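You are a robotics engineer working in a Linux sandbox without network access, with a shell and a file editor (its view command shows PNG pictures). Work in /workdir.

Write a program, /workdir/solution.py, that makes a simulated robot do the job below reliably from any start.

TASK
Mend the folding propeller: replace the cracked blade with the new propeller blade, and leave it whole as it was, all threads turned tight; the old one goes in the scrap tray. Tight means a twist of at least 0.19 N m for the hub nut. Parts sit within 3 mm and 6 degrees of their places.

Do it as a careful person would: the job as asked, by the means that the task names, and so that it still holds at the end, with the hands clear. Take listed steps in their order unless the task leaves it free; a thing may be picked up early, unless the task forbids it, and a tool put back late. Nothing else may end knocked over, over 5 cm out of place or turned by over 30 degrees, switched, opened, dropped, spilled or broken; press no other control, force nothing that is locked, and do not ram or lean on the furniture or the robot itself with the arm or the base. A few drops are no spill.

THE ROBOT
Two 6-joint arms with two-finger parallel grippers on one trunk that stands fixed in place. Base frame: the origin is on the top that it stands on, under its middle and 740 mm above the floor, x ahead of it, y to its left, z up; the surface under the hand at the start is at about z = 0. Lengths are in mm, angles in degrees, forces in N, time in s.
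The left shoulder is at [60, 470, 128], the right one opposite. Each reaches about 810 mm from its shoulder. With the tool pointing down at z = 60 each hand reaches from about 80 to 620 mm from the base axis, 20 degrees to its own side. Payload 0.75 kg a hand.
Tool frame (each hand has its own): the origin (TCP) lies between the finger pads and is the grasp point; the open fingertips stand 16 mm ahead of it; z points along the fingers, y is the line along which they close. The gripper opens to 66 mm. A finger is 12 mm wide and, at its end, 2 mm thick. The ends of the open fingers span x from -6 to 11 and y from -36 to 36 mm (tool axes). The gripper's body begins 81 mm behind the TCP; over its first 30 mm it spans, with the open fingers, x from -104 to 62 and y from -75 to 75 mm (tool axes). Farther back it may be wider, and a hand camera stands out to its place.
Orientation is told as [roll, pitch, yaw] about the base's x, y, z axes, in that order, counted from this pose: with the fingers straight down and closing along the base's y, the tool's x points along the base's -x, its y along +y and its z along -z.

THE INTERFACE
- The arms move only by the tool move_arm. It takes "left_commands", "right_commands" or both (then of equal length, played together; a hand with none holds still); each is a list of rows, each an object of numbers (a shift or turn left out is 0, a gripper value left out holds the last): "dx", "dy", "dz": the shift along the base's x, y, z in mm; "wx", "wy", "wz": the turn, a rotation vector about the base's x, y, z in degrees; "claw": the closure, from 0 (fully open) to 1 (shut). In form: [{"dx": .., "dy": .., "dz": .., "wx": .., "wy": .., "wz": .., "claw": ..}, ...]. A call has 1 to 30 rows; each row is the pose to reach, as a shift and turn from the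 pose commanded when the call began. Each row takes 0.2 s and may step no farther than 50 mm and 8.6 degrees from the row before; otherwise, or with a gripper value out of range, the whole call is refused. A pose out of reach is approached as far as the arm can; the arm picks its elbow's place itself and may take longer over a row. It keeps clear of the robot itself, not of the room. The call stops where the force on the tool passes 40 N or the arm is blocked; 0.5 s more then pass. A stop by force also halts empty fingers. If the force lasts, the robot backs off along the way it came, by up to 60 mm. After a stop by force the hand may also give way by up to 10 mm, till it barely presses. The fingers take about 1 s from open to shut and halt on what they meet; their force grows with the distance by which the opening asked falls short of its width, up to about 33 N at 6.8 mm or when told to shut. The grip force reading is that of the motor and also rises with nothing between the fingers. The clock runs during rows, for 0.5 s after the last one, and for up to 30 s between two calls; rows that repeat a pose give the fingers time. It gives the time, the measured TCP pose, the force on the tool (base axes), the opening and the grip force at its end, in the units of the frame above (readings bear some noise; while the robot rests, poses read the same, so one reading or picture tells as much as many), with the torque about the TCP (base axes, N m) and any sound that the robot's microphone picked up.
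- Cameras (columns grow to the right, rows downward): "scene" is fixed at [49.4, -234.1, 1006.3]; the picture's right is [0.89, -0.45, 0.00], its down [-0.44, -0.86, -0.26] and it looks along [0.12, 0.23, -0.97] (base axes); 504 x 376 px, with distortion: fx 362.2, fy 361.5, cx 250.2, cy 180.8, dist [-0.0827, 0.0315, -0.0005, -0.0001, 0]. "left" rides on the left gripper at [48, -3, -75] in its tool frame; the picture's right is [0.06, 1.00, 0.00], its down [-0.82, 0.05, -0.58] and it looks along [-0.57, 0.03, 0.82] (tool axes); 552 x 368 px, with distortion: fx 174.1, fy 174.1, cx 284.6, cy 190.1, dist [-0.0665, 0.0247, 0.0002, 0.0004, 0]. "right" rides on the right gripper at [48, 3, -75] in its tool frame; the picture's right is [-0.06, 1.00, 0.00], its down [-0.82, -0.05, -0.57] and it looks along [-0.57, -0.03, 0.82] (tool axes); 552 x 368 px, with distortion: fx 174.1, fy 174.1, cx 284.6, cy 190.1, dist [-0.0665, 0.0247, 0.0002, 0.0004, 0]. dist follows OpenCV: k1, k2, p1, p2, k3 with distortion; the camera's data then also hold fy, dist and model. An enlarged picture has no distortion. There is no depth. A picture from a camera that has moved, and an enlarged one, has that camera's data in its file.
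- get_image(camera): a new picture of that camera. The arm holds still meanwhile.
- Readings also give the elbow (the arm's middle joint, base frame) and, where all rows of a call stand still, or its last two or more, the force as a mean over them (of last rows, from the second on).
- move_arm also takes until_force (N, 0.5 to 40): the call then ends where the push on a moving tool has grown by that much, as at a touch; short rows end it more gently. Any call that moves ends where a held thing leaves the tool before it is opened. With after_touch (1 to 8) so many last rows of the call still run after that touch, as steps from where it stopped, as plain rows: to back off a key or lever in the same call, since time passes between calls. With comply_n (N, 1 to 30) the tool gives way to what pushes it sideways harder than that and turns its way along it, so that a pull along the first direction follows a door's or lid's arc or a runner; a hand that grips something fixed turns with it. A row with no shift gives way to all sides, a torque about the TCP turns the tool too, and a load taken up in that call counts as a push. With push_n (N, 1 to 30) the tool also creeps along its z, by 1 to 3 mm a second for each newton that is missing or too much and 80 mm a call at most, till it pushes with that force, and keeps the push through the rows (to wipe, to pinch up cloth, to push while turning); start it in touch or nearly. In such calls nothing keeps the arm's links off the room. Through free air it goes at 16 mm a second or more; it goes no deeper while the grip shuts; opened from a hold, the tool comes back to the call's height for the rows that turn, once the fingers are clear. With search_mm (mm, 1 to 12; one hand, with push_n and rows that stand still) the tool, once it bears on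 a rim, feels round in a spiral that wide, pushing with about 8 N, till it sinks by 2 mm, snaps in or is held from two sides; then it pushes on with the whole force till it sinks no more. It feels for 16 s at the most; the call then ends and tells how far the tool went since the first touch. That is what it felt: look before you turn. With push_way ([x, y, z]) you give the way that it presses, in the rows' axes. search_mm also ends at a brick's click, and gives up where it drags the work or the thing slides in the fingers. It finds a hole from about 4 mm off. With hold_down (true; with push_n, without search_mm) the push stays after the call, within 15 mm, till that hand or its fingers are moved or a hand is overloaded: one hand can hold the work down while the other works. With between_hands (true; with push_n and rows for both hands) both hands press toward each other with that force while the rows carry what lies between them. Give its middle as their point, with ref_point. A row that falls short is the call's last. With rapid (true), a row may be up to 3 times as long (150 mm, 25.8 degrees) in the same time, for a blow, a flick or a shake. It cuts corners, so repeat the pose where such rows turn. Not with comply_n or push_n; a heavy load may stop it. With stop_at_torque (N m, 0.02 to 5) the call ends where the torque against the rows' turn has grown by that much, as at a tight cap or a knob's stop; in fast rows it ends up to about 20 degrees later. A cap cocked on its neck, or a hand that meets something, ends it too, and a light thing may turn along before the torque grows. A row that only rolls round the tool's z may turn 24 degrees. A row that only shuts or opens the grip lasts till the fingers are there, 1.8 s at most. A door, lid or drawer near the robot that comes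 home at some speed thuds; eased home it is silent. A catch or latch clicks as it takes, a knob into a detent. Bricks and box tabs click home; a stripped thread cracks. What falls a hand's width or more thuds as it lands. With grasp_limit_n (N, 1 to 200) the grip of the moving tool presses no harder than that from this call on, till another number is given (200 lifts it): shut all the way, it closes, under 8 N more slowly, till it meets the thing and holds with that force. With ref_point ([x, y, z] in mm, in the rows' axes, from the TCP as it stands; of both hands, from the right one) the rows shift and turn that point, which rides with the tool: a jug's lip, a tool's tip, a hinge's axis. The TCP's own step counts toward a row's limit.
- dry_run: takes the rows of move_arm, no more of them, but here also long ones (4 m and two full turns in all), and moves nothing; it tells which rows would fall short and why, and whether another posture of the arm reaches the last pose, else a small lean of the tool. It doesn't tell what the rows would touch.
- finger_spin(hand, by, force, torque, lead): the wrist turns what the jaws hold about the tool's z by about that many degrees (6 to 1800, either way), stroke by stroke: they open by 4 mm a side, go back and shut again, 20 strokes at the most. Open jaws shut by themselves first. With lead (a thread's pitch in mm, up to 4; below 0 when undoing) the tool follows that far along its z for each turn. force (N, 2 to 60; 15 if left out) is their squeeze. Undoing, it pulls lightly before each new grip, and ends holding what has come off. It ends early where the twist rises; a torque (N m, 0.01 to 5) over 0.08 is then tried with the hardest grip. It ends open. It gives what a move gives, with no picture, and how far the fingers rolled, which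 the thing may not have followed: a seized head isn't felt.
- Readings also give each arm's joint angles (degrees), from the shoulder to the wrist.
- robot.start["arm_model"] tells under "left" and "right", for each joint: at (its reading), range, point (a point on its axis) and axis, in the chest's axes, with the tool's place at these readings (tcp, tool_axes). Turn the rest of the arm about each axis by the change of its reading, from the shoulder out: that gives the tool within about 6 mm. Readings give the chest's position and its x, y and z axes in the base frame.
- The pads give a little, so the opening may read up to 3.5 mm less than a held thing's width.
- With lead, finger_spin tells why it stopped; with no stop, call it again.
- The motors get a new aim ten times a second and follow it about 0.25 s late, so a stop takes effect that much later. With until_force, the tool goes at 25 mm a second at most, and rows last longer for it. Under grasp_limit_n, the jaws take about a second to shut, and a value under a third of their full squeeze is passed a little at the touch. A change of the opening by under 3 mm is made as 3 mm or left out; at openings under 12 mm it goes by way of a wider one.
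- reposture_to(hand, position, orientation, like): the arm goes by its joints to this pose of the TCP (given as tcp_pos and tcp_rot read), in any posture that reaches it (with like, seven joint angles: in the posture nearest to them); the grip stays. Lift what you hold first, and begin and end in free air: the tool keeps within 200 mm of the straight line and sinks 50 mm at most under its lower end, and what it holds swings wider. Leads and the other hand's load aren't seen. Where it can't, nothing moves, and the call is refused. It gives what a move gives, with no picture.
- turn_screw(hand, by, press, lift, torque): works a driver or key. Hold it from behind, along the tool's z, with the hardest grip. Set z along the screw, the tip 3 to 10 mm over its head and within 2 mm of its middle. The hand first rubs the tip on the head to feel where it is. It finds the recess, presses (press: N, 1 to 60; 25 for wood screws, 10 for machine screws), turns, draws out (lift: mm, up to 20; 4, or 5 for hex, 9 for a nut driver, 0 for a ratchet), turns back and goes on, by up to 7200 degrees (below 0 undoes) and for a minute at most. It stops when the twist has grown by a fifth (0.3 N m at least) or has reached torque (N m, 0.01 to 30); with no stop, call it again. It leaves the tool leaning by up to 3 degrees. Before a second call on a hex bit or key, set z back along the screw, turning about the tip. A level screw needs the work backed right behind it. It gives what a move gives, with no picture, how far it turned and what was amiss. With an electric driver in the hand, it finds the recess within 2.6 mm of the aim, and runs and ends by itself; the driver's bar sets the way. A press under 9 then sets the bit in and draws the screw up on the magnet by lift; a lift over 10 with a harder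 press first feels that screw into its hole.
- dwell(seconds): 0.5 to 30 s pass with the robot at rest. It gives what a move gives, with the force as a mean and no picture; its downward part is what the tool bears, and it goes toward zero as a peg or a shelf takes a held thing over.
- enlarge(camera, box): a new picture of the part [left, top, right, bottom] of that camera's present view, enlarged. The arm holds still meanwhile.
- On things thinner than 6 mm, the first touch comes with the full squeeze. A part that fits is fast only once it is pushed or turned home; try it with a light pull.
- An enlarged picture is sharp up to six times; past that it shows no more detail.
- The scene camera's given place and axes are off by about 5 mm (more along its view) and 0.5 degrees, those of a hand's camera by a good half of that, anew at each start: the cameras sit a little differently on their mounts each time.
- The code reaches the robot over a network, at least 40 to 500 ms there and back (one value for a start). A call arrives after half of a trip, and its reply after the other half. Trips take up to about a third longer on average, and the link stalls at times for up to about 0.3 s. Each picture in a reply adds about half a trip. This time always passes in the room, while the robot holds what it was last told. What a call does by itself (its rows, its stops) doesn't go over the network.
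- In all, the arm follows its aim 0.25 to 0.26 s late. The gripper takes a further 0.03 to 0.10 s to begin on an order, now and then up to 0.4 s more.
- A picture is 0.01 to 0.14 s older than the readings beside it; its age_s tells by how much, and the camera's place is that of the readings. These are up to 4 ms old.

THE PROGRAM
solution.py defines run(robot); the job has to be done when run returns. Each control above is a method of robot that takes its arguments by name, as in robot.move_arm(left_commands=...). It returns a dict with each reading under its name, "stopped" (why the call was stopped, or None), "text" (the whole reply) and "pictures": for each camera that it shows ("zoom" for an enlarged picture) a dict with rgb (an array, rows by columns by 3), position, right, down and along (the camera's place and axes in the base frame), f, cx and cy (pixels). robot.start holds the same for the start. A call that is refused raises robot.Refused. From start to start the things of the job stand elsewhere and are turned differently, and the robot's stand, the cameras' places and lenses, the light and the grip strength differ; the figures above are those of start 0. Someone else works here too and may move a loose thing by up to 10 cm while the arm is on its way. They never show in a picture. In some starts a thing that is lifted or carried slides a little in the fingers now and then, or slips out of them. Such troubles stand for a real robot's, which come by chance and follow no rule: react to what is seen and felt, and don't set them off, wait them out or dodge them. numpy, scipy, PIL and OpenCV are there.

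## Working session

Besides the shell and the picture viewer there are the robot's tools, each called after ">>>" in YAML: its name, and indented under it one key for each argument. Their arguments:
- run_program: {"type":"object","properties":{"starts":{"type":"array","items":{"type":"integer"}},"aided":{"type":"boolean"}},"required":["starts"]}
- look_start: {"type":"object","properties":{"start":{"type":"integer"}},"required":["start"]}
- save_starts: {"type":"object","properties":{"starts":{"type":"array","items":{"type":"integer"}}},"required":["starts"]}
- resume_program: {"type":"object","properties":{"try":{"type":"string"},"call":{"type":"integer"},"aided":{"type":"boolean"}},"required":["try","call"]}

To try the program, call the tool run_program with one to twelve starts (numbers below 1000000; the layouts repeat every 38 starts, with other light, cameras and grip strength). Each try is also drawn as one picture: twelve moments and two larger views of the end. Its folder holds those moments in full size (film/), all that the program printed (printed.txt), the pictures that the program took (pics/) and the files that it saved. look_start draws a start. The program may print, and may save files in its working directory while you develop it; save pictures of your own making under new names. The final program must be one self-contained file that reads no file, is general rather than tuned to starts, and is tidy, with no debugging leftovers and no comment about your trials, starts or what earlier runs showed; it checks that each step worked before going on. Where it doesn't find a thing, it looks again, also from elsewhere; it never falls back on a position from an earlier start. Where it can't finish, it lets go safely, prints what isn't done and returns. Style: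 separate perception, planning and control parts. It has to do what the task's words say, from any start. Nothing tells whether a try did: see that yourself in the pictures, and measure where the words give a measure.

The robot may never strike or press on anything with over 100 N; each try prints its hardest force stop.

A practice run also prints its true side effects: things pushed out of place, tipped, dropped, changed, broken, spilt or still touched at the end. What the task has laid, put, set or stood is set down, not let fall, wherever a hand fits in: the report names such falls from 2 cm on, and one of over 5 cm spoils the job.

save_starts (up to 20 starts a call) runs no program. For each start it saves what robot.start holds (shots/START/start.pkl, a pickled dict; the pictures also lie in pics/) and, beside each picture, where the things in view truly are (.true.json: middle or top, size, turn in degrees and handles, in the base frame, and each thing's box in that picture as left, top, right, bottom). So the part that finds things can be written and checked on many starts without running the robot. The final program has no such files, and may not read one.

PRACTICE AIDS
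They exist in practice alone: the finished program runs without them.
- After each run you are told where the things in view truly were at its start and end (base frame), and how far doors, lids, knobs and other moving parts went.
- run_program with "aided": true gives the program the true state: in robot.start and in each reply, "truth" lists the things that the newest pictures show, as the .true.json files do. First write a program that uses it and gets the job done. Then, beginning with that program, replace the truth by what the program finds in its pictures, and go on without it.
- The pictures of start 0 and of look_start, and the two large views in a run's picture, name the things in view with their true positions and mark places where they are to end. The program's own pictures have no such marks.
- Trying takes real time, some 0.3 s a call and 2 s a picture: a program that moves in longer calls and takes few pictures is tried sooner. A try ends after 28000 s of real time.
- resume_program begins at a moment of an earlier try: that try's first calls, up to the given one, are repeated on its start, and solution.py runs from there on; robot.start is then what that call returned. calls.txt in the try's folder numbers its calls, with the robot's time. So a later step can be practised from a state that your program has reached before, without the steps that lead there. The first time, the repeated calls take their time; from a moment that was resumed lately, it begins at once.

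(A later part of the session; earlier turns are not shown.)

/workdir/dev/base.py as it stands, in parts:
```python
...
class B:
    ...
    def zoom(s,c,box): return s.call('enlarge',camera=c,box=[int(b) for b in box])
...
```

>>> run_program:
  starts: [1000,1001,1002,1003,1004,1005,1006,1007,1008,1009,1010,1011]

```text
start 1000: the program ran to its end; ended at 667 s after 430 calls; force stops 0; side effects: none; picture: runs/058_start1000/film.png
truly, at the start (base frame, mm): propeller blade middle [305.0, 370.0, 28.0], turned -11.0 degrees; propeller blade middle [215.0, 153.0, 49.0], turned 90.0 degrees; clamp bar middle [215.0, 50.0, 57.0], turned -90.0 degrees; spinner middle [215.0, 50.0, 85.0], turned -90.0 degrees; cracked blade middle [215.0, -53.0, 49.0], turned -90.0 degrees; scrap tray top [178.0, -285.0, 4.0], turned -94.0 degrees; leaflet middle [468.0, 54.0, 133.0], turned -82.0 degrees; blade rest middle [303.0, 370.0, 12.0], turned -101.0 degrees; scrap tray middle [178.0, -285.0, 14.0], turned -94.0 degrees; parts bin middle [550.0, 390.0, 30.0], turned -90.0 degrees; field case middle [570.0, -380.0, 38.0], turned -90.0 degrees; copper link middle [-20.0, -150.0, 8.0], turned -90.0 degrees
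truly, at the end (base frame, mm): propeller blade middle [215.0, -53.0, 49.0], turned -90.0 degrees; propeller blade middle [215.0, 153.0, 49.0], turned 90.0 degrees; clamp bar middle [215.0, 50.0, 57.0], turned -90.0 degrees; spinner middle [215.0, 50.0, 85.0], turned -101.0 degrees; cracked blade middle [178.0, -276.0, 8.0], turned 175.0 degrees; scrap tray top [178.0, -285.0, 4.0], turned -94.0 degrees; blade rest middle [303.0, 370.0, 12.0], turned -101.0 degrees; field case middle [570.0, -380.0, 38.0], turned -90.0 degrees; parts bin middle [550.0, 390.0, 30.0], turned -90.0 degrees; parts bin middle [550.0, 560.0, 30.0], turned -90.0 degrees; scrap tray middle [178.0, -285.0, 14.0], turned -94.0 degrees
The propeller is mended.

start 1001: the program ran to its end; ended at 572 s after 447 calls; force stops 0; side effects: none; picture: runs/058_start1001/film.png
truly, at the start (base frame, mm): propeller blade middle [254.0, 292.0, 28.0], turned -9.0 degrees; propeller blade middle [165.0, 103.0, 49.0], turned 90.0 degrees; clamp bar middle [165.0, 0.0, 57.0], turned -90.0 degrees; spinner middle [165.0, 0.0, 85.0], turned -90.0 degrees; cracked blade middle [165.0, -103.0, 49.0], turned -90.0 degrees; scrap tray top [174.0, -297.0, 4.0], turned -128.0 degrees; blade rest middle [252.0, 293.0, 12.0], turned -99.0 degrees; leaflet middle [521.0, 35.0, 133.0], turned -92.0 degrees; scrap tray middle [174.0, -297.0, 14.0], turned -128.0 degrees; parts bin middle [500.0, 340.0, 30.0], turned -90.0 degrees; field case middle [520.0, -430.0, 38.0], turned -90.0 degrees
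truly, at the end (base frame, mm): propeller blade middle [165.0, -103.0, 49.0], turned -90.0 degrees; propeller blade middle [165.0, 103.0, 49.0], turned 90.0 degrees; clamp bar middle [165.0, 0.0, 57.0], turned -90.0 degrees; spinner middle [165.0, 0.0, 85.0], turned -90.0 degrees; cracked blade middle [177.0, -295.0, 8.0], turned -38.0 degrees; scrap tray top [174.0, -297.0, 4.0], turned -128.0 degrees; field case middle [520.0, -430.0, 38.0], turned -90.0 degrees; parts bin middle [500.0, 510.0, 30.0], turned -90.0 degrees; blade rest middle [252.0, 293.0, 12.0], turned -99.0 degrees; parts bin middle [500.0, 340.0, 30.0], turned -90.0 degrees; scrap tray middle [174.0, -297.0, 14.0], turned -128.0 degrees
The propeller is mended.

start 1002: the program ran to its end; ended at 791 s after 477 calls; force stops 0; side effects: none; picture: runs/058_start1002/film.png
truly, at the start (base frame, mm): propeller blade middle [152.0, 262.0, 28.0], turned -22.0 degrees; propeller blade middle [165.0, 103.0, 49.0], turned 90.0 degrees; clamp bar middle [165.0, 0.0, 57.0], turned -90.0 degrees; spinner middle [165.0, 0.0, 85.0], turned -90.0 degrees; cracked blade middle [165.0, -103.0, 49.0], turned -90.0 degrees; scrap tray top [132.0, -268.0, 4.0], turned -86.0 degrees; leaflet middle [409.0, 14.0, 133.0], turned -92.0 degrees; scrap tray middle [132.0, -268.0, 14.0], turned -86.0 degrees; blade rest middle [151.0, 263.0, 12.0], turned -112.0 degrees; parts bin middle [500.0, 340.0, 30.0], turned -90.0 degrees; field case middle [520.0, -430.0, 38.0], turned -90.0 degrees
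truly, at the end (base frame, mm): propeller blade middle [165.0, -103.0, 49.0], turned -90.0 degrees; propeller blade middle [165.0, 103.0, 49.0], turned 90.0 degrees; clamp bar middle [166.0, 0.0, 57.0], turned -90.0 degrees; spinner middle [165.0, 0.0, 85.0], turned -90.0 degrees; cracked blade middle [130.0, -263.0, 8.0], turned -176.0 degrees; scrap tray top [133.0, -268.0, 4.0], turned -86.0 degrees; field case middle [520.0, -430.0, 38.0], turned -90.0 degrees; parts bin middle [500.0, 510.0, 30.0], turned -90.0 degrees; parts bin middle [500.0, 340.0, 30.0], turned -90.0 degrees; blade rest middle [151.0, 263.0, 12.0], turned -112.0 degrees; scrap tray middle [133.0, -268.0, 14.0], turned -86.0 degrees
The propeller is mended.

start 1003: the program ran to its end; ended at 624 s after 496 calls; force stops 0; side effects: none; picture: runs/058_start1003/film.png
truly, at the start (base frame, mm): propeller blade middle [193.0, 238.0, 28.0], turned 4.0 degrees; propeller blade middle [215.0, 103.0, 49.0], turned 90.0 degrees; clamp bar middle [215.0, 0.0, 57.0], turned -90.0 degrees; spinner middle [215.0, 0.0, 85.0], turned -90.0 degrees; cracked blade middle [215.0, -103.0, 49.0], turned -90.0 degrees; scrap tray top [262.0, -284.0, 4.0], turned -104.0 degrees; scrap tray middle [262.0, -284.0, 14.0], turned -104.0 degrees; leaflet middle [573.0, 5.0, 133.0], turned -98.0 degrees; blade rest middle [192.0, 238.0, 12.0], turned -86.0 degrees; parts bin middle [550.0, 340.0, 30.0], turned -90.0 degrees; copper link middle [-20.0, -200.0, 8.0], turned -90.0 degrees; field case middle [570.0, -430.0, 38.0], turned -90.0 degrees
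truly, at the end (base frame, mm): propeller blade middle [215.0, -103.0, 49.0], turned -90.0 degrees; propeller blade middle [215.0, 103.0, 49.0], turned 90.0 degrees; clamp bar middle [215.0, 0.0, 57.0], turned -90.0 degrees; spinner middle [215.0, 0.0, 85.0], turned -88.0 degrees; cracked blade middle [267.0, -281.0, 8.0], turned -14.0 degrees; scrap tray top [262.0, -284.0, 4.0], turned -104.0 degrees; scrap tray middle [262.0, -284.0, 14.0], turned -104.0 degrees; parts bin middle [550.0, 510.0, 30.0], turned -90.0 degrees; field case middle [570.0, -430.0, 38.0], turned -90.0 degrees; parts bin middle [550.0, 340.0, 30.0], turned -90.0 degrees; blade rest middle [192.0, 238.0, 12.0], turned -86.0 degrees
The propeller is mended.

start 1004: the program ran to its end; ended at 694 s after 481 calls; force stops 0; side effects: none; picture: runs/058_start1004/film.png
truly, at the start (base frame, mm): propeller blade middle [241.0, 269.0, 28.0], turned 22.0 degrees; propeller blade middle [215.0, 103.0, 49.0], turned 90.0 degrees; clamp bar middle [215.0, 0.0, 57.0], turned -90.0 degrees; spinner middle [215.0, 0.0, 85.0], turned -90.0 degrees; cracked blade middle [215.0, -103.0, 49.0], turned -90.0 degrees; scrap tray top [171.0, -297.0, 4.0], turned -118.0 degrees; leaflet middle [547.0, 22.0, 133.0], turned -86.0 degrees; blade rest middle [239.0, 268.0, 12.0], turned -68.0 degrees; scrap tray middle [171.0, -297.0, 14.0], turned -118.0 degrees; parts bin middle [550.0, 340.0, 30.0], turned -90.0 degrees; field case middle [570.0, -430.0, 38.0], turned -90.0 degrees
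truly, at the end (base frame, mm): propeller blade middle [215.0, -103.0, 49.0], turned -90.0 degrees; propeller blade middle [215.0, 103.0, 49.0], turned 90.0 degrees; clamp bar middle [215.0, 0.0, 57.0], turned -90.0 degrees; spinner middle [215.0, 0.0, 85.0], turned -90.0 degrees; cracked blade middle [170.0, -296.0, 8.0], turned -28.0 degrees; scrap tray top [171.0, -297.0, 4.0], turned -118.0 degrees; field case middle [570.0, -430.0, 38.0], turned -90.0 degrees; parts bin middle [550.0, 510.0, 30.0], turned -90.0 degrees; blade rest middle [239.0, 268.0, 12.0], turned -68.0 degrees; scrap tray middle [171.0, -297.0, 14.0], turned -118.0 degrees; parts bin middle [550.0, 340.0, 30.0], turned -90.0 degrees
The propeller is mended.

start 1005: the program ran to its end; ended at 691 s after 494 calls; force stops 0; side effects: none; picture: runs/058_start1005/film.png
truly, at the start (base frame, mm): propeller blade middle [243.0, 364.0, 28.0], turned 37.0 degrees; propeller blade middle [215.0, 153.0, 49.0], turned 90.0 degrees; clamp bar middle [215.0, 50.0, 57.0], turned -90.0 degrees; spinner middle [215.0, 50.0, 85.0], turned -90.0 degrees; cracked blade middle [215.0, -53.0, 49.0], turned -90.0 degrees; scrap tray top [203.0, -288.0, 4.0], turned -123.0 degrees; leaflet middle [560.0, 15.0, 133.0], turned -97.0 degrees; blade rest middle [241.0, 363.0, 12.0], turned -53.0 degrees; scrap tray middle [203.0, -288.0, 14.0], turned -123.0 degrees; parts bin middle [550.0, 390.0, 30.0], turned -90.0 degrees; field case middle [570.0, -380.0, 38.0], turned -90.0 degrees; copper link middle [-20.0, -150.0, 8.0], turned -90.0 degrees
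truly, at the end (base frame, mm): propeller blade middle [215.0, -53.0, 49.0], turned -90.0 degrees; propeller blade middle [215.0, 153.0, 49.0], turned 90.0 degrees; clamp bar middle [215.0, 50.0, 57.0], turned -91.0 degrees; spinner middle [215.0, 50.0, 85.0], turned -90.0 degrees; cracked blade middle [207.0, -287.0, 8.0], turned -33.0 degrees; scrap tray top [203.0, -288.0, 4.0], turned -123.0 degrees; blade rest middle [241.0, 363.0, 12.0], turned -53.0 degrees; scrap tray middle [203.0, -288.0, 14.0], turned -123.0 degrees; field case middle [570.0, -380.0, 38.0], turned -90.0 degrees; parts bin middle [550.0, 390.0, 30.0], turned -90.0 degrees; parts bin middle [550.0, 560.0, 30.0], turned -90.0 degrees
Could not put the cracked blade in the scrap tray: the cracked blade is not in the fingers.
The propeller is mended.

start 1006: the program ran to its end; ended at 620 s after 492 calls; force stops 0; side effects: none; picture: runs/058_start1006/film.png
truly, at the start (base frame, mm): propeller blade middle [308.0, 436.0, 28.0], turned 13.0 degrees; propeller blade middle [215.0, 203.0, 49.0], turned 90.0 degrees; clamp bar middle [215.0, 100.0, 57.0], turned -90.0 degrees; spinner middle [215.0, 100.0, 85.0], turned -90.0 degrees; cracked blade middle [215.0, -3.0, 49.0], turned -90.0 degrees; scrap tray top [213.0, -131.0, 4.0], turned -114.0 degrees; field case middle [570.0, -330.0, 38.0], turned -90.0 degrees; blade rest middle [306.0, 435.0, 12.0], turned -77.0 degrees; leaflet middle [476.0, 96.0, 133.0], turned -83.0 degrees; parts bin middle [550.0, 440.0, 30.0], turned -90.0 degrees; scrap tray middle [213.0, -131.0, 14.0], turned -114.0 degrees
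truly, at the end (base frame, mm): propeller blade middle [215.0, -3.0, 49.0], turned -90.0 degrees; propeller blade middle [215.0, 203.0, 49.0], turned 90.0 degrees; clamp bar middle [215.0, 100.0, 57.0], turned -90.0 degrees; spinner middle [215.0, 100.0, 85.0], turned -90.0 degrees; cracked blade middle [211.0, -133.0, 8.0], turned -22.0 degrees; scrap tray top [210.0, -135.0, 4.0], turned -112.0 degrees; blade rest middle [306.0, 435.0, 12.0], turned -77.0 degrees; parts bin middle [550.0, 440.0, 30.0], turned -90.0 degrees; parts bin middle [550.0, 610.0, 30.0], turned -90.0 degrees; field case middle [570.0, -330.0, 38.0], turned -90.0 degrees; leaflet middle [476.0, 96.0, 133.0], turned -83.0 degrees; scrap tray middle [210.0, -135.0, 14.0], turned -112.0 degrees
Could not fit the new blade: the new blade does not go down to its seat.
The propeller is mended.

start 1007: the program ran to its end; ended at 749 s after 453 calls; force stops 0; side effects: none; picture: runs/058_start1007/film.png
truly, at the start (base frame, mm): propeller blade middle [257.0, 375.0, 28.0], turned 1.0 degrees; propeller blade middle [165.0, 203.0, 49.0], turned 90.0 degrees; clamp bar middle [165.0, 100.0, 57.0], turned -90.0 degrees; spinner middle [165.0, 100.0, 85.0], turned -90.0 degrees; cracked blade middle [165.0, -3.0, 49.0], turned -90.0 degrees; scrap tray top [196.0, -237.0, 4.0], turned -81.0 degrees; field case middle [520.0, -330.0, 38.0], turned -90.0 degrees; blade rest middle [255.0, 375.0, 12.0], turned -89.0 degrees; scrap tray middle [196.0, -237.0, 14.0], turned -81.0 degrees; parts bin middle [500.0, 440.0, 30.0], turned -90.0 degrees; parts bin middle [500.0, 610.0, 30.0], turned -90.0 degrees
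truly, at the end (base frame, mm): propeller blade middle [165.0, -3.0, 49.0], turned -90.0 degrees; propeller blade middle [165.0, 203.0, 49.0], turned 90.0 degrees; clamp bar middle [165.0, 100.0, 57.0], turned -90.0 degrees; spinner middle [165.0, 100.0, 85.0], turned -90.0 degrees; cracked blade middle [194.0, -239.0, 8.0], turned -172.0 degrees; scrap tray top [196.0, -237.0, 4.0], turned -81.0 degrees; blade rest middle [255.0, 375.0, 12.0], turned -89.0 degrees; parts bin middle [500.0, 440.0, 30.0], turned -90.0 degrees; field case middle [520.0, -330.0, 38.0], turned -90.0 degrees; parts bin middle [500.0, 610.0, 30.0], turned -90.0 degrees; scrap tray middle [196.0, -237.0, 14.0], turned -81.0 degrees
The propeller is mended.

start 1008: the program ran to its end; ended at 840 s after 483 calls; force stops 0; side effects: none; picture: runs/058_start1008/film.png
truly, at the start (base frame, mm): propeller blade middle [187.0, 342.0, 28.0], turned 17.0 degrees; propeller blade middle [215.0, 153.0, 49.0], turned 90.0 degrees; clamp bar middle [215.0, 50.0, 57.0], turned -90.0 degrees; spinner middle [215.0, 50.0, 85.0], turned -90.0 degrees; cracked blade middle [215.0, -53.0, 49.0], turned -90.0 degrees; scrap tray top [219.0, -286.0, 4.0], turned -105.0 degrees; leaflet middle [468.0, 44.0, 133.0], turned -104.0 degrees; blade rest middle [185.0, 342.0, 12.0], turned -73.0 degrees; scrap tray middle [219.0, -286.0, 14.0], turned -105.0 degrees; parts bin middle [550.0, 390.0, 30.0], turned -90.0 degrees
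truly, at the end (base frame, mm): propeller blade middle [215.0, -53.0, 49.0], turned -90.0 degrees; propeller blade middle [215.0, 153.0, 49.0], turned 90.0 degrees; clamp bar middle [215.0, 50.0, 57.0], turned -90.0 degrees; spinner middle [215.0, 50.0, 85.0], turned -90.0 degrees; cracked blade middle [219.0, -285.0, 8.0], turned -16.0 degrees; scrap tray top [219.0, -286.0, 4.0], turned -105.0 degrees; blade rest middle [185.0, 342.0, 12.0], turned -73.0 degrees; scrap tray middle [219.0, -286.0, 14.0], turned -105.0 degrees; parts bin middle [550.0, 390.0, 30.0], turned -90.0 degrees; parts bin middle [550.0, 560.0, 30.0], turned -90.0 degrees; field case middle [570.0, -380.0, 38.0], turned -90.0 degrees
The propeller is mended.

start 1009: the program ran to its end; ended at 592 s after 448 calls; force stops 0; side effects: none; picture: runs/058_start1009/film.png
truly, at the start (base frame, mm): propeller blade middle [201.0, 331.0, 28.0], turned 24.0 degrees; propeller blade middle [165.0, 103.0, 49.0], turned 90.0 degrees; clamp bar middle [165.0, 0.0, 57.0], turned -90.0 degrees; spinner middle [165.0, 0.0, 85.0], turned -90.0 degrees; cracked blade middle [165.0, -103.0, 49.0], turned -90.0 degrees; scrap tray top [169.0, -260.0, 4.0], turned -78.0 degrees; leaflet middle [434.0, 3.0, 133.0], turned -82.0 degrees; scrap tray middle [169.0, -260.0, 14.0], turned -78.0 degrees; blade rest middle [199.0, 331.0, 12.0], turned -66.0 degrees; parts bin middle [500.0, 340.0, 30.0], turned -90.0 degrees
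truly, at the end (base frame, mm): propeller blade middle [165.0, -103.0, 49.0], turned -90.0 degrees; propeller blade middle [165.0, 103.0, 49.0], turned 90.0 degrees; clamp bar middle [165.0, 0.0, 57.0], turned -90.0 degrees; spinner middle [165.0, 0.0, 85.0], turned -77.0 degrees; cracked blade middle [167.0, -257.0, 8.0], turned -169.0 degrees; scrap tray top [169.0, -260.0, 4.0], turned -78.0 degrees; field case middle [520.0, -430.0, 38.0], turned -90.0 degrees; parts bin middle [500.0, 510.0, 30.0], turned -90.0 degrees; blade rest middle [199.0, 331.0, 12.0], turned -66.0 degrees; parts bin middle [500.0, 340.0, 30.0], turned -90.0 degrees; scrap tray middle [169.0, -260.0, 14.0], turned -78.0 degrees
The propeller is mended.

start 1010: the program ran to its end; ended at 577 s after 425 calls; force stops 0; side effects: none; picture: runs/058_start1010/film.png
truly, at the start (base frame, mm): propeller blade middle [167.0, 231.0, 28.0], turned -15.0 degrees; propeller blade middle [215.0, 53.0, 49.0], turned 90.0 degrees; clamp bar middle [215.0, -50.0, 57.0], turned -90.0 degrees; spinner middle [215.0, -50.0, 85.0], turned -90.0 degrees; cracked blade middle [215.0, -153.0, 49.0], turned -90.0 degrees; scrap tray top [295.0, -371.0, 4.0], turned -61.0 degrees; leaflet middle [574.0, -17.0, 133.0], turned -101.0 degrees; scrap tray middle [295.0, -371.0, 14.0], turned -61.0 degrees; blade rest middle [165.0, 232.0, 12.0], turned -105.0 degrees; parts bin middle [550.0, 290.0, 30.0], turned -90.0 degrees; copper link middle [-20.0, -250.0, 8.0], turned -90.0 degrees
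truly, at the end (base frame, mm): propeller blade middle [215.0, -153.0, 49.0], turned -90.0 degrees; propeller blade middle [215.0, 53.0, 49.0], turned 90.0 degrees; clamp bar middle [215.0, -50.0, 57.0], turned -90.0 degrees; hub nut middle [215.0, -50.0, 69.0], turned -4.0 degrees; spinner middle [215.0, -50.0, 85.0], turned -90.0 degrees; cracked blade middle [294.0, -368.0, 8.0], turned -151.0 degrees; scrap tray top [294.0, -370.0, 4.0], turned -61.0 degrees; scrap tray middle [294.0, -370.0, 14.0], turned -61.0 degrees; field case middle [570.0, -480.0, 38.0], turned -90.0 degrees; parts bin middle [550.0, 460.0, 30.0], turned -90.0 degrees; parts bin middle [550.0, 290.0, 30.0], turned -90.0 degrees; blade rest middle [165.0, 232.0, 12.0], turned -105.0 degrees
The propeller is mended.

start 1011: the program ran to its end; ended at 625 s after 434 calls; force stops 0; side effects: none; picture: runs/058_start1011/film.png
truly, at the start (base frame, mm): propeller blade middle [210.0, 275.0, 28.0], turned 34.0 degrees; propeller blade middle [165.0, 103.0, 49.0], turned 90.0 degrees; clamp bar middle [165.0, 0.0, 57.0], turned -90.0 degrees; spinner middle [165.0, 0.0, 85.0], turned -90.0 degrees; cracked blade middle [165.0, -103.0, 49.0], turned -90.0 degrees; scrap tray top [151.0, -243.0, 4.0], turned -64.0 degrees; blade rest middle [208.0, 274.0, 12.0], turned -56.0 degrees; leaflet middle [517.0, 24.0, 133.0], turned -82.0 degrees; scrap tray middle [151.0, -243.0, 14.0], turned -64.0 degrees; parts bin middle [500.0, 340.0, 30.0], turned -90.0 degrees
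truly, at the end (base frame, mm): propeller blade middle [165.0, -103.0, 49.0], turned -90.0 degrees; propeller blade middle [165.0, 103.0, 49.0], turned 90.0 degrees; clamp bar middle [165.0, -1.0, 57.0], turned -90.0 degrees; spinner middle [165.0, 0.0, 85.0], turned -73.0 degrees; cracked blade middle [150.0, -238.0, 8.0], turned -154.0 degrees; scrap tray top [151.0, -243.0, 4.0], turned -64.0 degrees; field case middle [520.0, -430.0, 38.0], turned -90.0 degrees; parts bin middle [500.0, 510.0, 30.0], turned -90.0 degrees; parts bin middle [500.0, 340.0, 30.0], turned -90.0 degrees; blade rest middle [208.0, 274.0, 12.0], turned -56.0 degrees; scrap tray middle [151.0, -243.0, 14.0], turned -64.0 degrees
The propeller is mended.
```

```bash
cd /workdir; ls runs/058_start1011 runs/058_start1011/film; tail -5 runs/058_start1011/calls.txt | cut -c1-300; cat runs/058_start1011/printed.txt; ls runs/058_start1011/pics | tail -8; grep -l "" runs/057_start237/v*load.png | tail -8
```

```text
runs/058_start1011:
calls.txt
film
film.png
pics
printed.txt
solution.py

runs/058_start1011/film:
00_0s.png
01_15s.png
02_41s.png
03_80s.png
04_121s.png
05_158s.png
06_202s.png
07_241s.png
08_292s.png
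09_412s.png
10_518s.png
11_625s.png
430 616.1 s move_arm
431 618.0 s move_arm
432 618.2 s get_image
433 618.5 s enlarge
434 624.8 s move_arm
The propeller is mended.
467_left.json
467_left.png
468_zoom.json
468_zoom.png
475_left.json
475_left.png
476_zoom.json
476_zoom.png
runs/057_start237/v338_load.png
runs/057_start237/v341_load.png
runs/057_start237/v438_load.png
runs/057_start237/v441_load.png
runs/057_start237/v444_load.png
runs/057_start237/v447_load.png
runs/057_start237/v455_load.png
runs/057_start237/v458_load.png
```

View /workdir/runs/058_start1011/film.png

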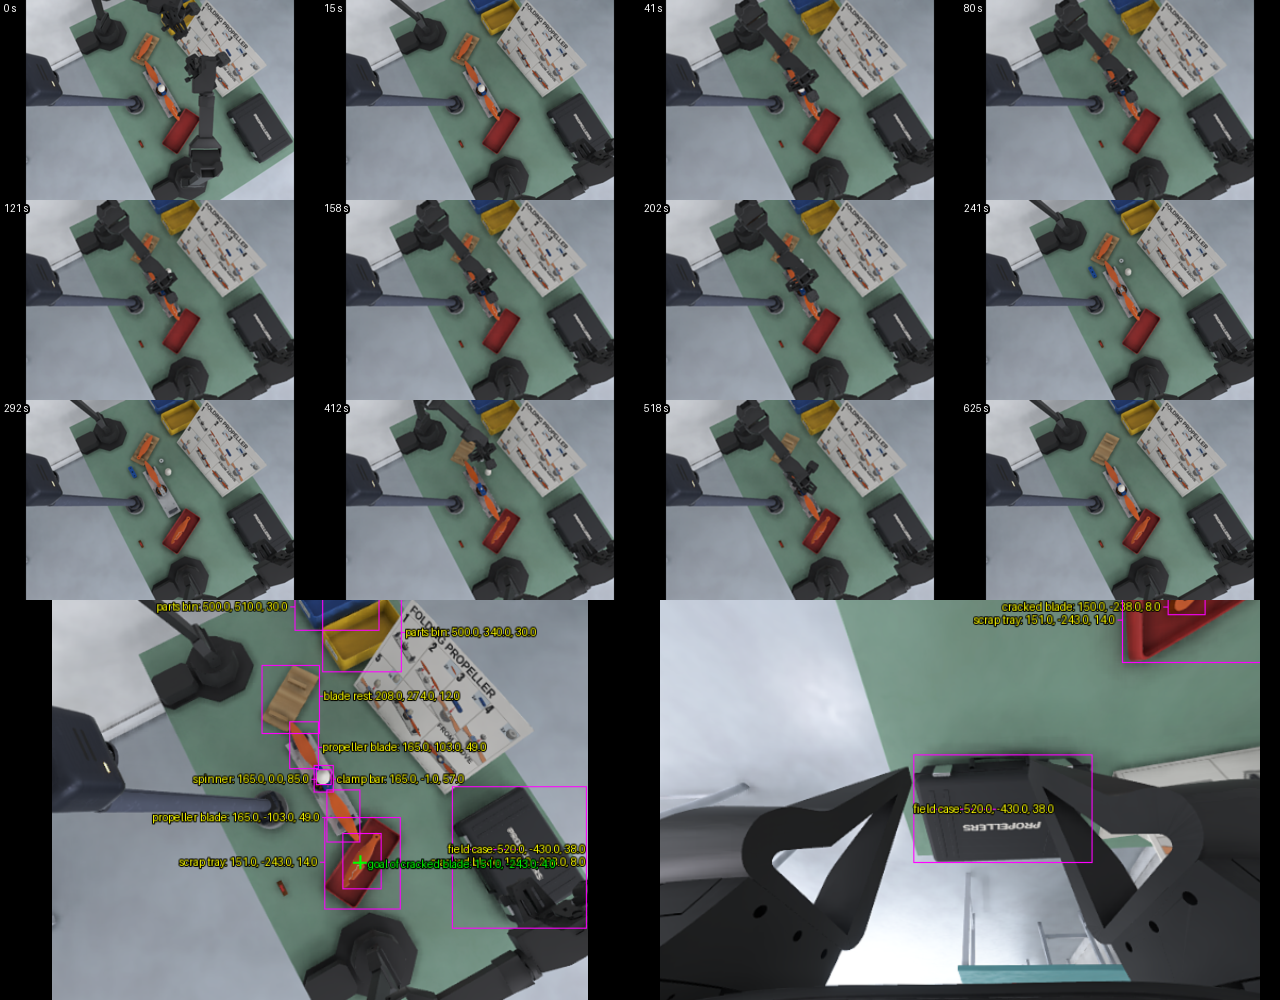

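```bash
cd /workdir; python3 - <<'E'
import cv2,glob,numpy as np
fs=sorted(glob.glob('runs/058_start1011/pics/*zoom.png'))
print(fs[:8],fs[-8:])
pick=[fs[-1],fs[-6],fs[6],fs[7]]
ims=[cv2.imread(f) for f in pick]
cv2.imwrite('/tmp/m.png',np.vstack([np.hstack(ims[:2]),np.hstack(ims[2:])]))
E
```

```text
['runs/058_start1011/pics/017_zoom.png', 'runs/058_start1011/pics/020_zoom.png', 'runs/058_start1011/pics/021_zoom.png', 'runs/058_start1011/pics/027_zoom.png', 'runs/058_start1011/pics/030_zoom.png', 'runs/058_start1011/pics/031_zoom.png', 'runs/058_start1011/pics/038_zoom.png', 'runs/058_start1011/pics/051_zoom.png'] ['runs/058_start1011/pics/443_zoom.png', 'runs/058_start1011/pics/450_zoom.png', 'runs/058_start1011/pics/453_zoom.png', 'runs/058_start1011/pics/456_zoom.png', 'runs/058_start1011/pics/459_zoom.png', 'runs/058_start1011/pics/464_zoom.png', 'runs/058_start1011/pics/468_zoom.png', 'runs/058_start1011/pics/476_zoom.png']
```

View /tmp/m.png

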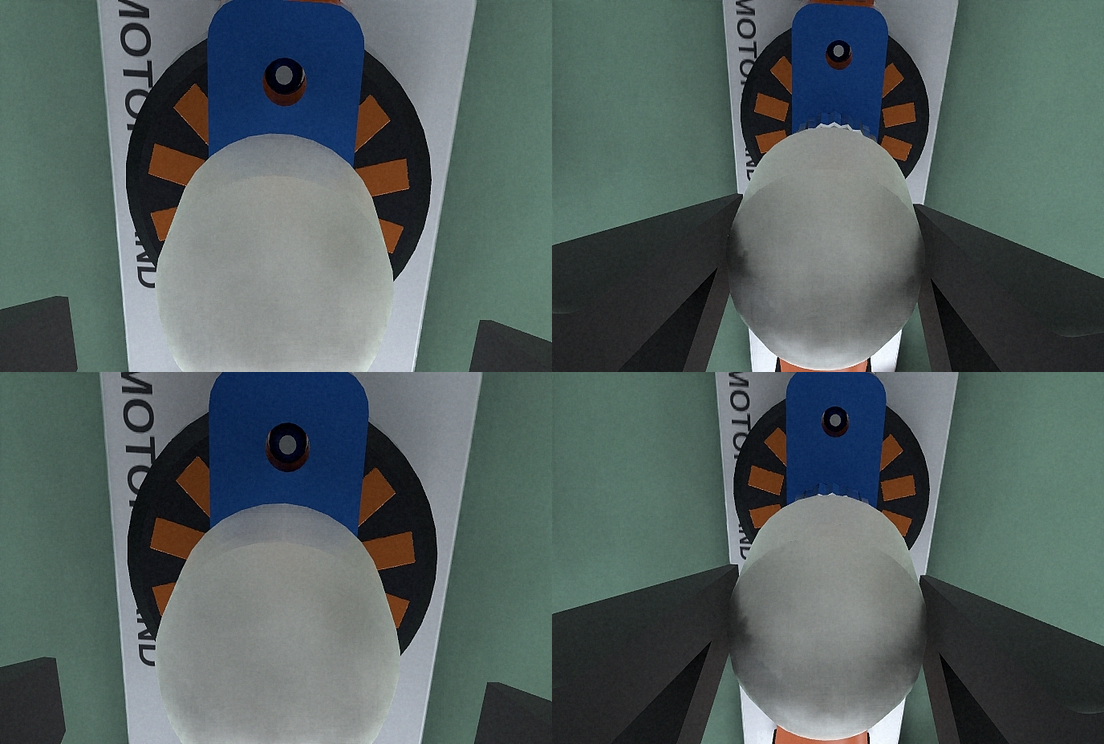

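```bash
cd /workdir; cat > /tmp/sheet.py <<'E'
import cv2,glob,numpy as np,sys,os
run,lo,hi=sys.argv[1],int(sys.argv[2]),int(sys.argv[3]); pat=sys.argv[4] if len(sys.argv)>4 else ''
fs=[f for f in sorted(glob.glob(f'/workdir/runs/{run}/pics/*{pat}.png')) if lo<=int(os.path.basename(f).split('_')[0])<=hi][:24]
ims=[]
for f in fs:
    im=cv2.resize(cv2.imread(f),(276,184)); cv2.putText(im,os.path.basename(f)[:-4],(4,16),0,0.5,(0,255,255),1); ims.append(im)
while len(ims)%4: ims.append(np.zeros_like(ims[0]))
cv2.imwrite('/tmp/m.png',np.vstack([np.hstack(ims[i:i+4]) for i in range(0,len(ims),4)]))
E
ls runs/058_start1005/pics | grep -E "scene.png|right.png" | tr '\n' ' '; echo; ls runs/058_start1006/pics | grep -E "scene.png|right.png" | tr '\n' ' '
```

```text
000_right.png 000_scene.png 011_right.png 012_scene.png 013_scene.png 016_right.png 019_right.png 181_scene.png 184_right.png 186_right.png 207_scene.png 217_right.png 219_right.png 233_right.png 236_right.png 238_right.png 253_right.png 255_scene.png 
000_right.png 000_scene.png 010_right.png 011_scene.png 012_scene.png 015_right.png 018_right.png 171_scene.png 174_right.png 176_right.png 186_right.png 190_right.png 192_right.png 209_right.png 212_scene.png 
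```

```bash
cd /workdir; python3 /tmp/sheet.py 058_start1005 181 255; cp /tmp/m.png /tmp/m1.png; python3 /tmp/sheet.py 058_start1006 226 300; cp /tmp/m.png /tmp/m2.png
```

```text
(no output)
```

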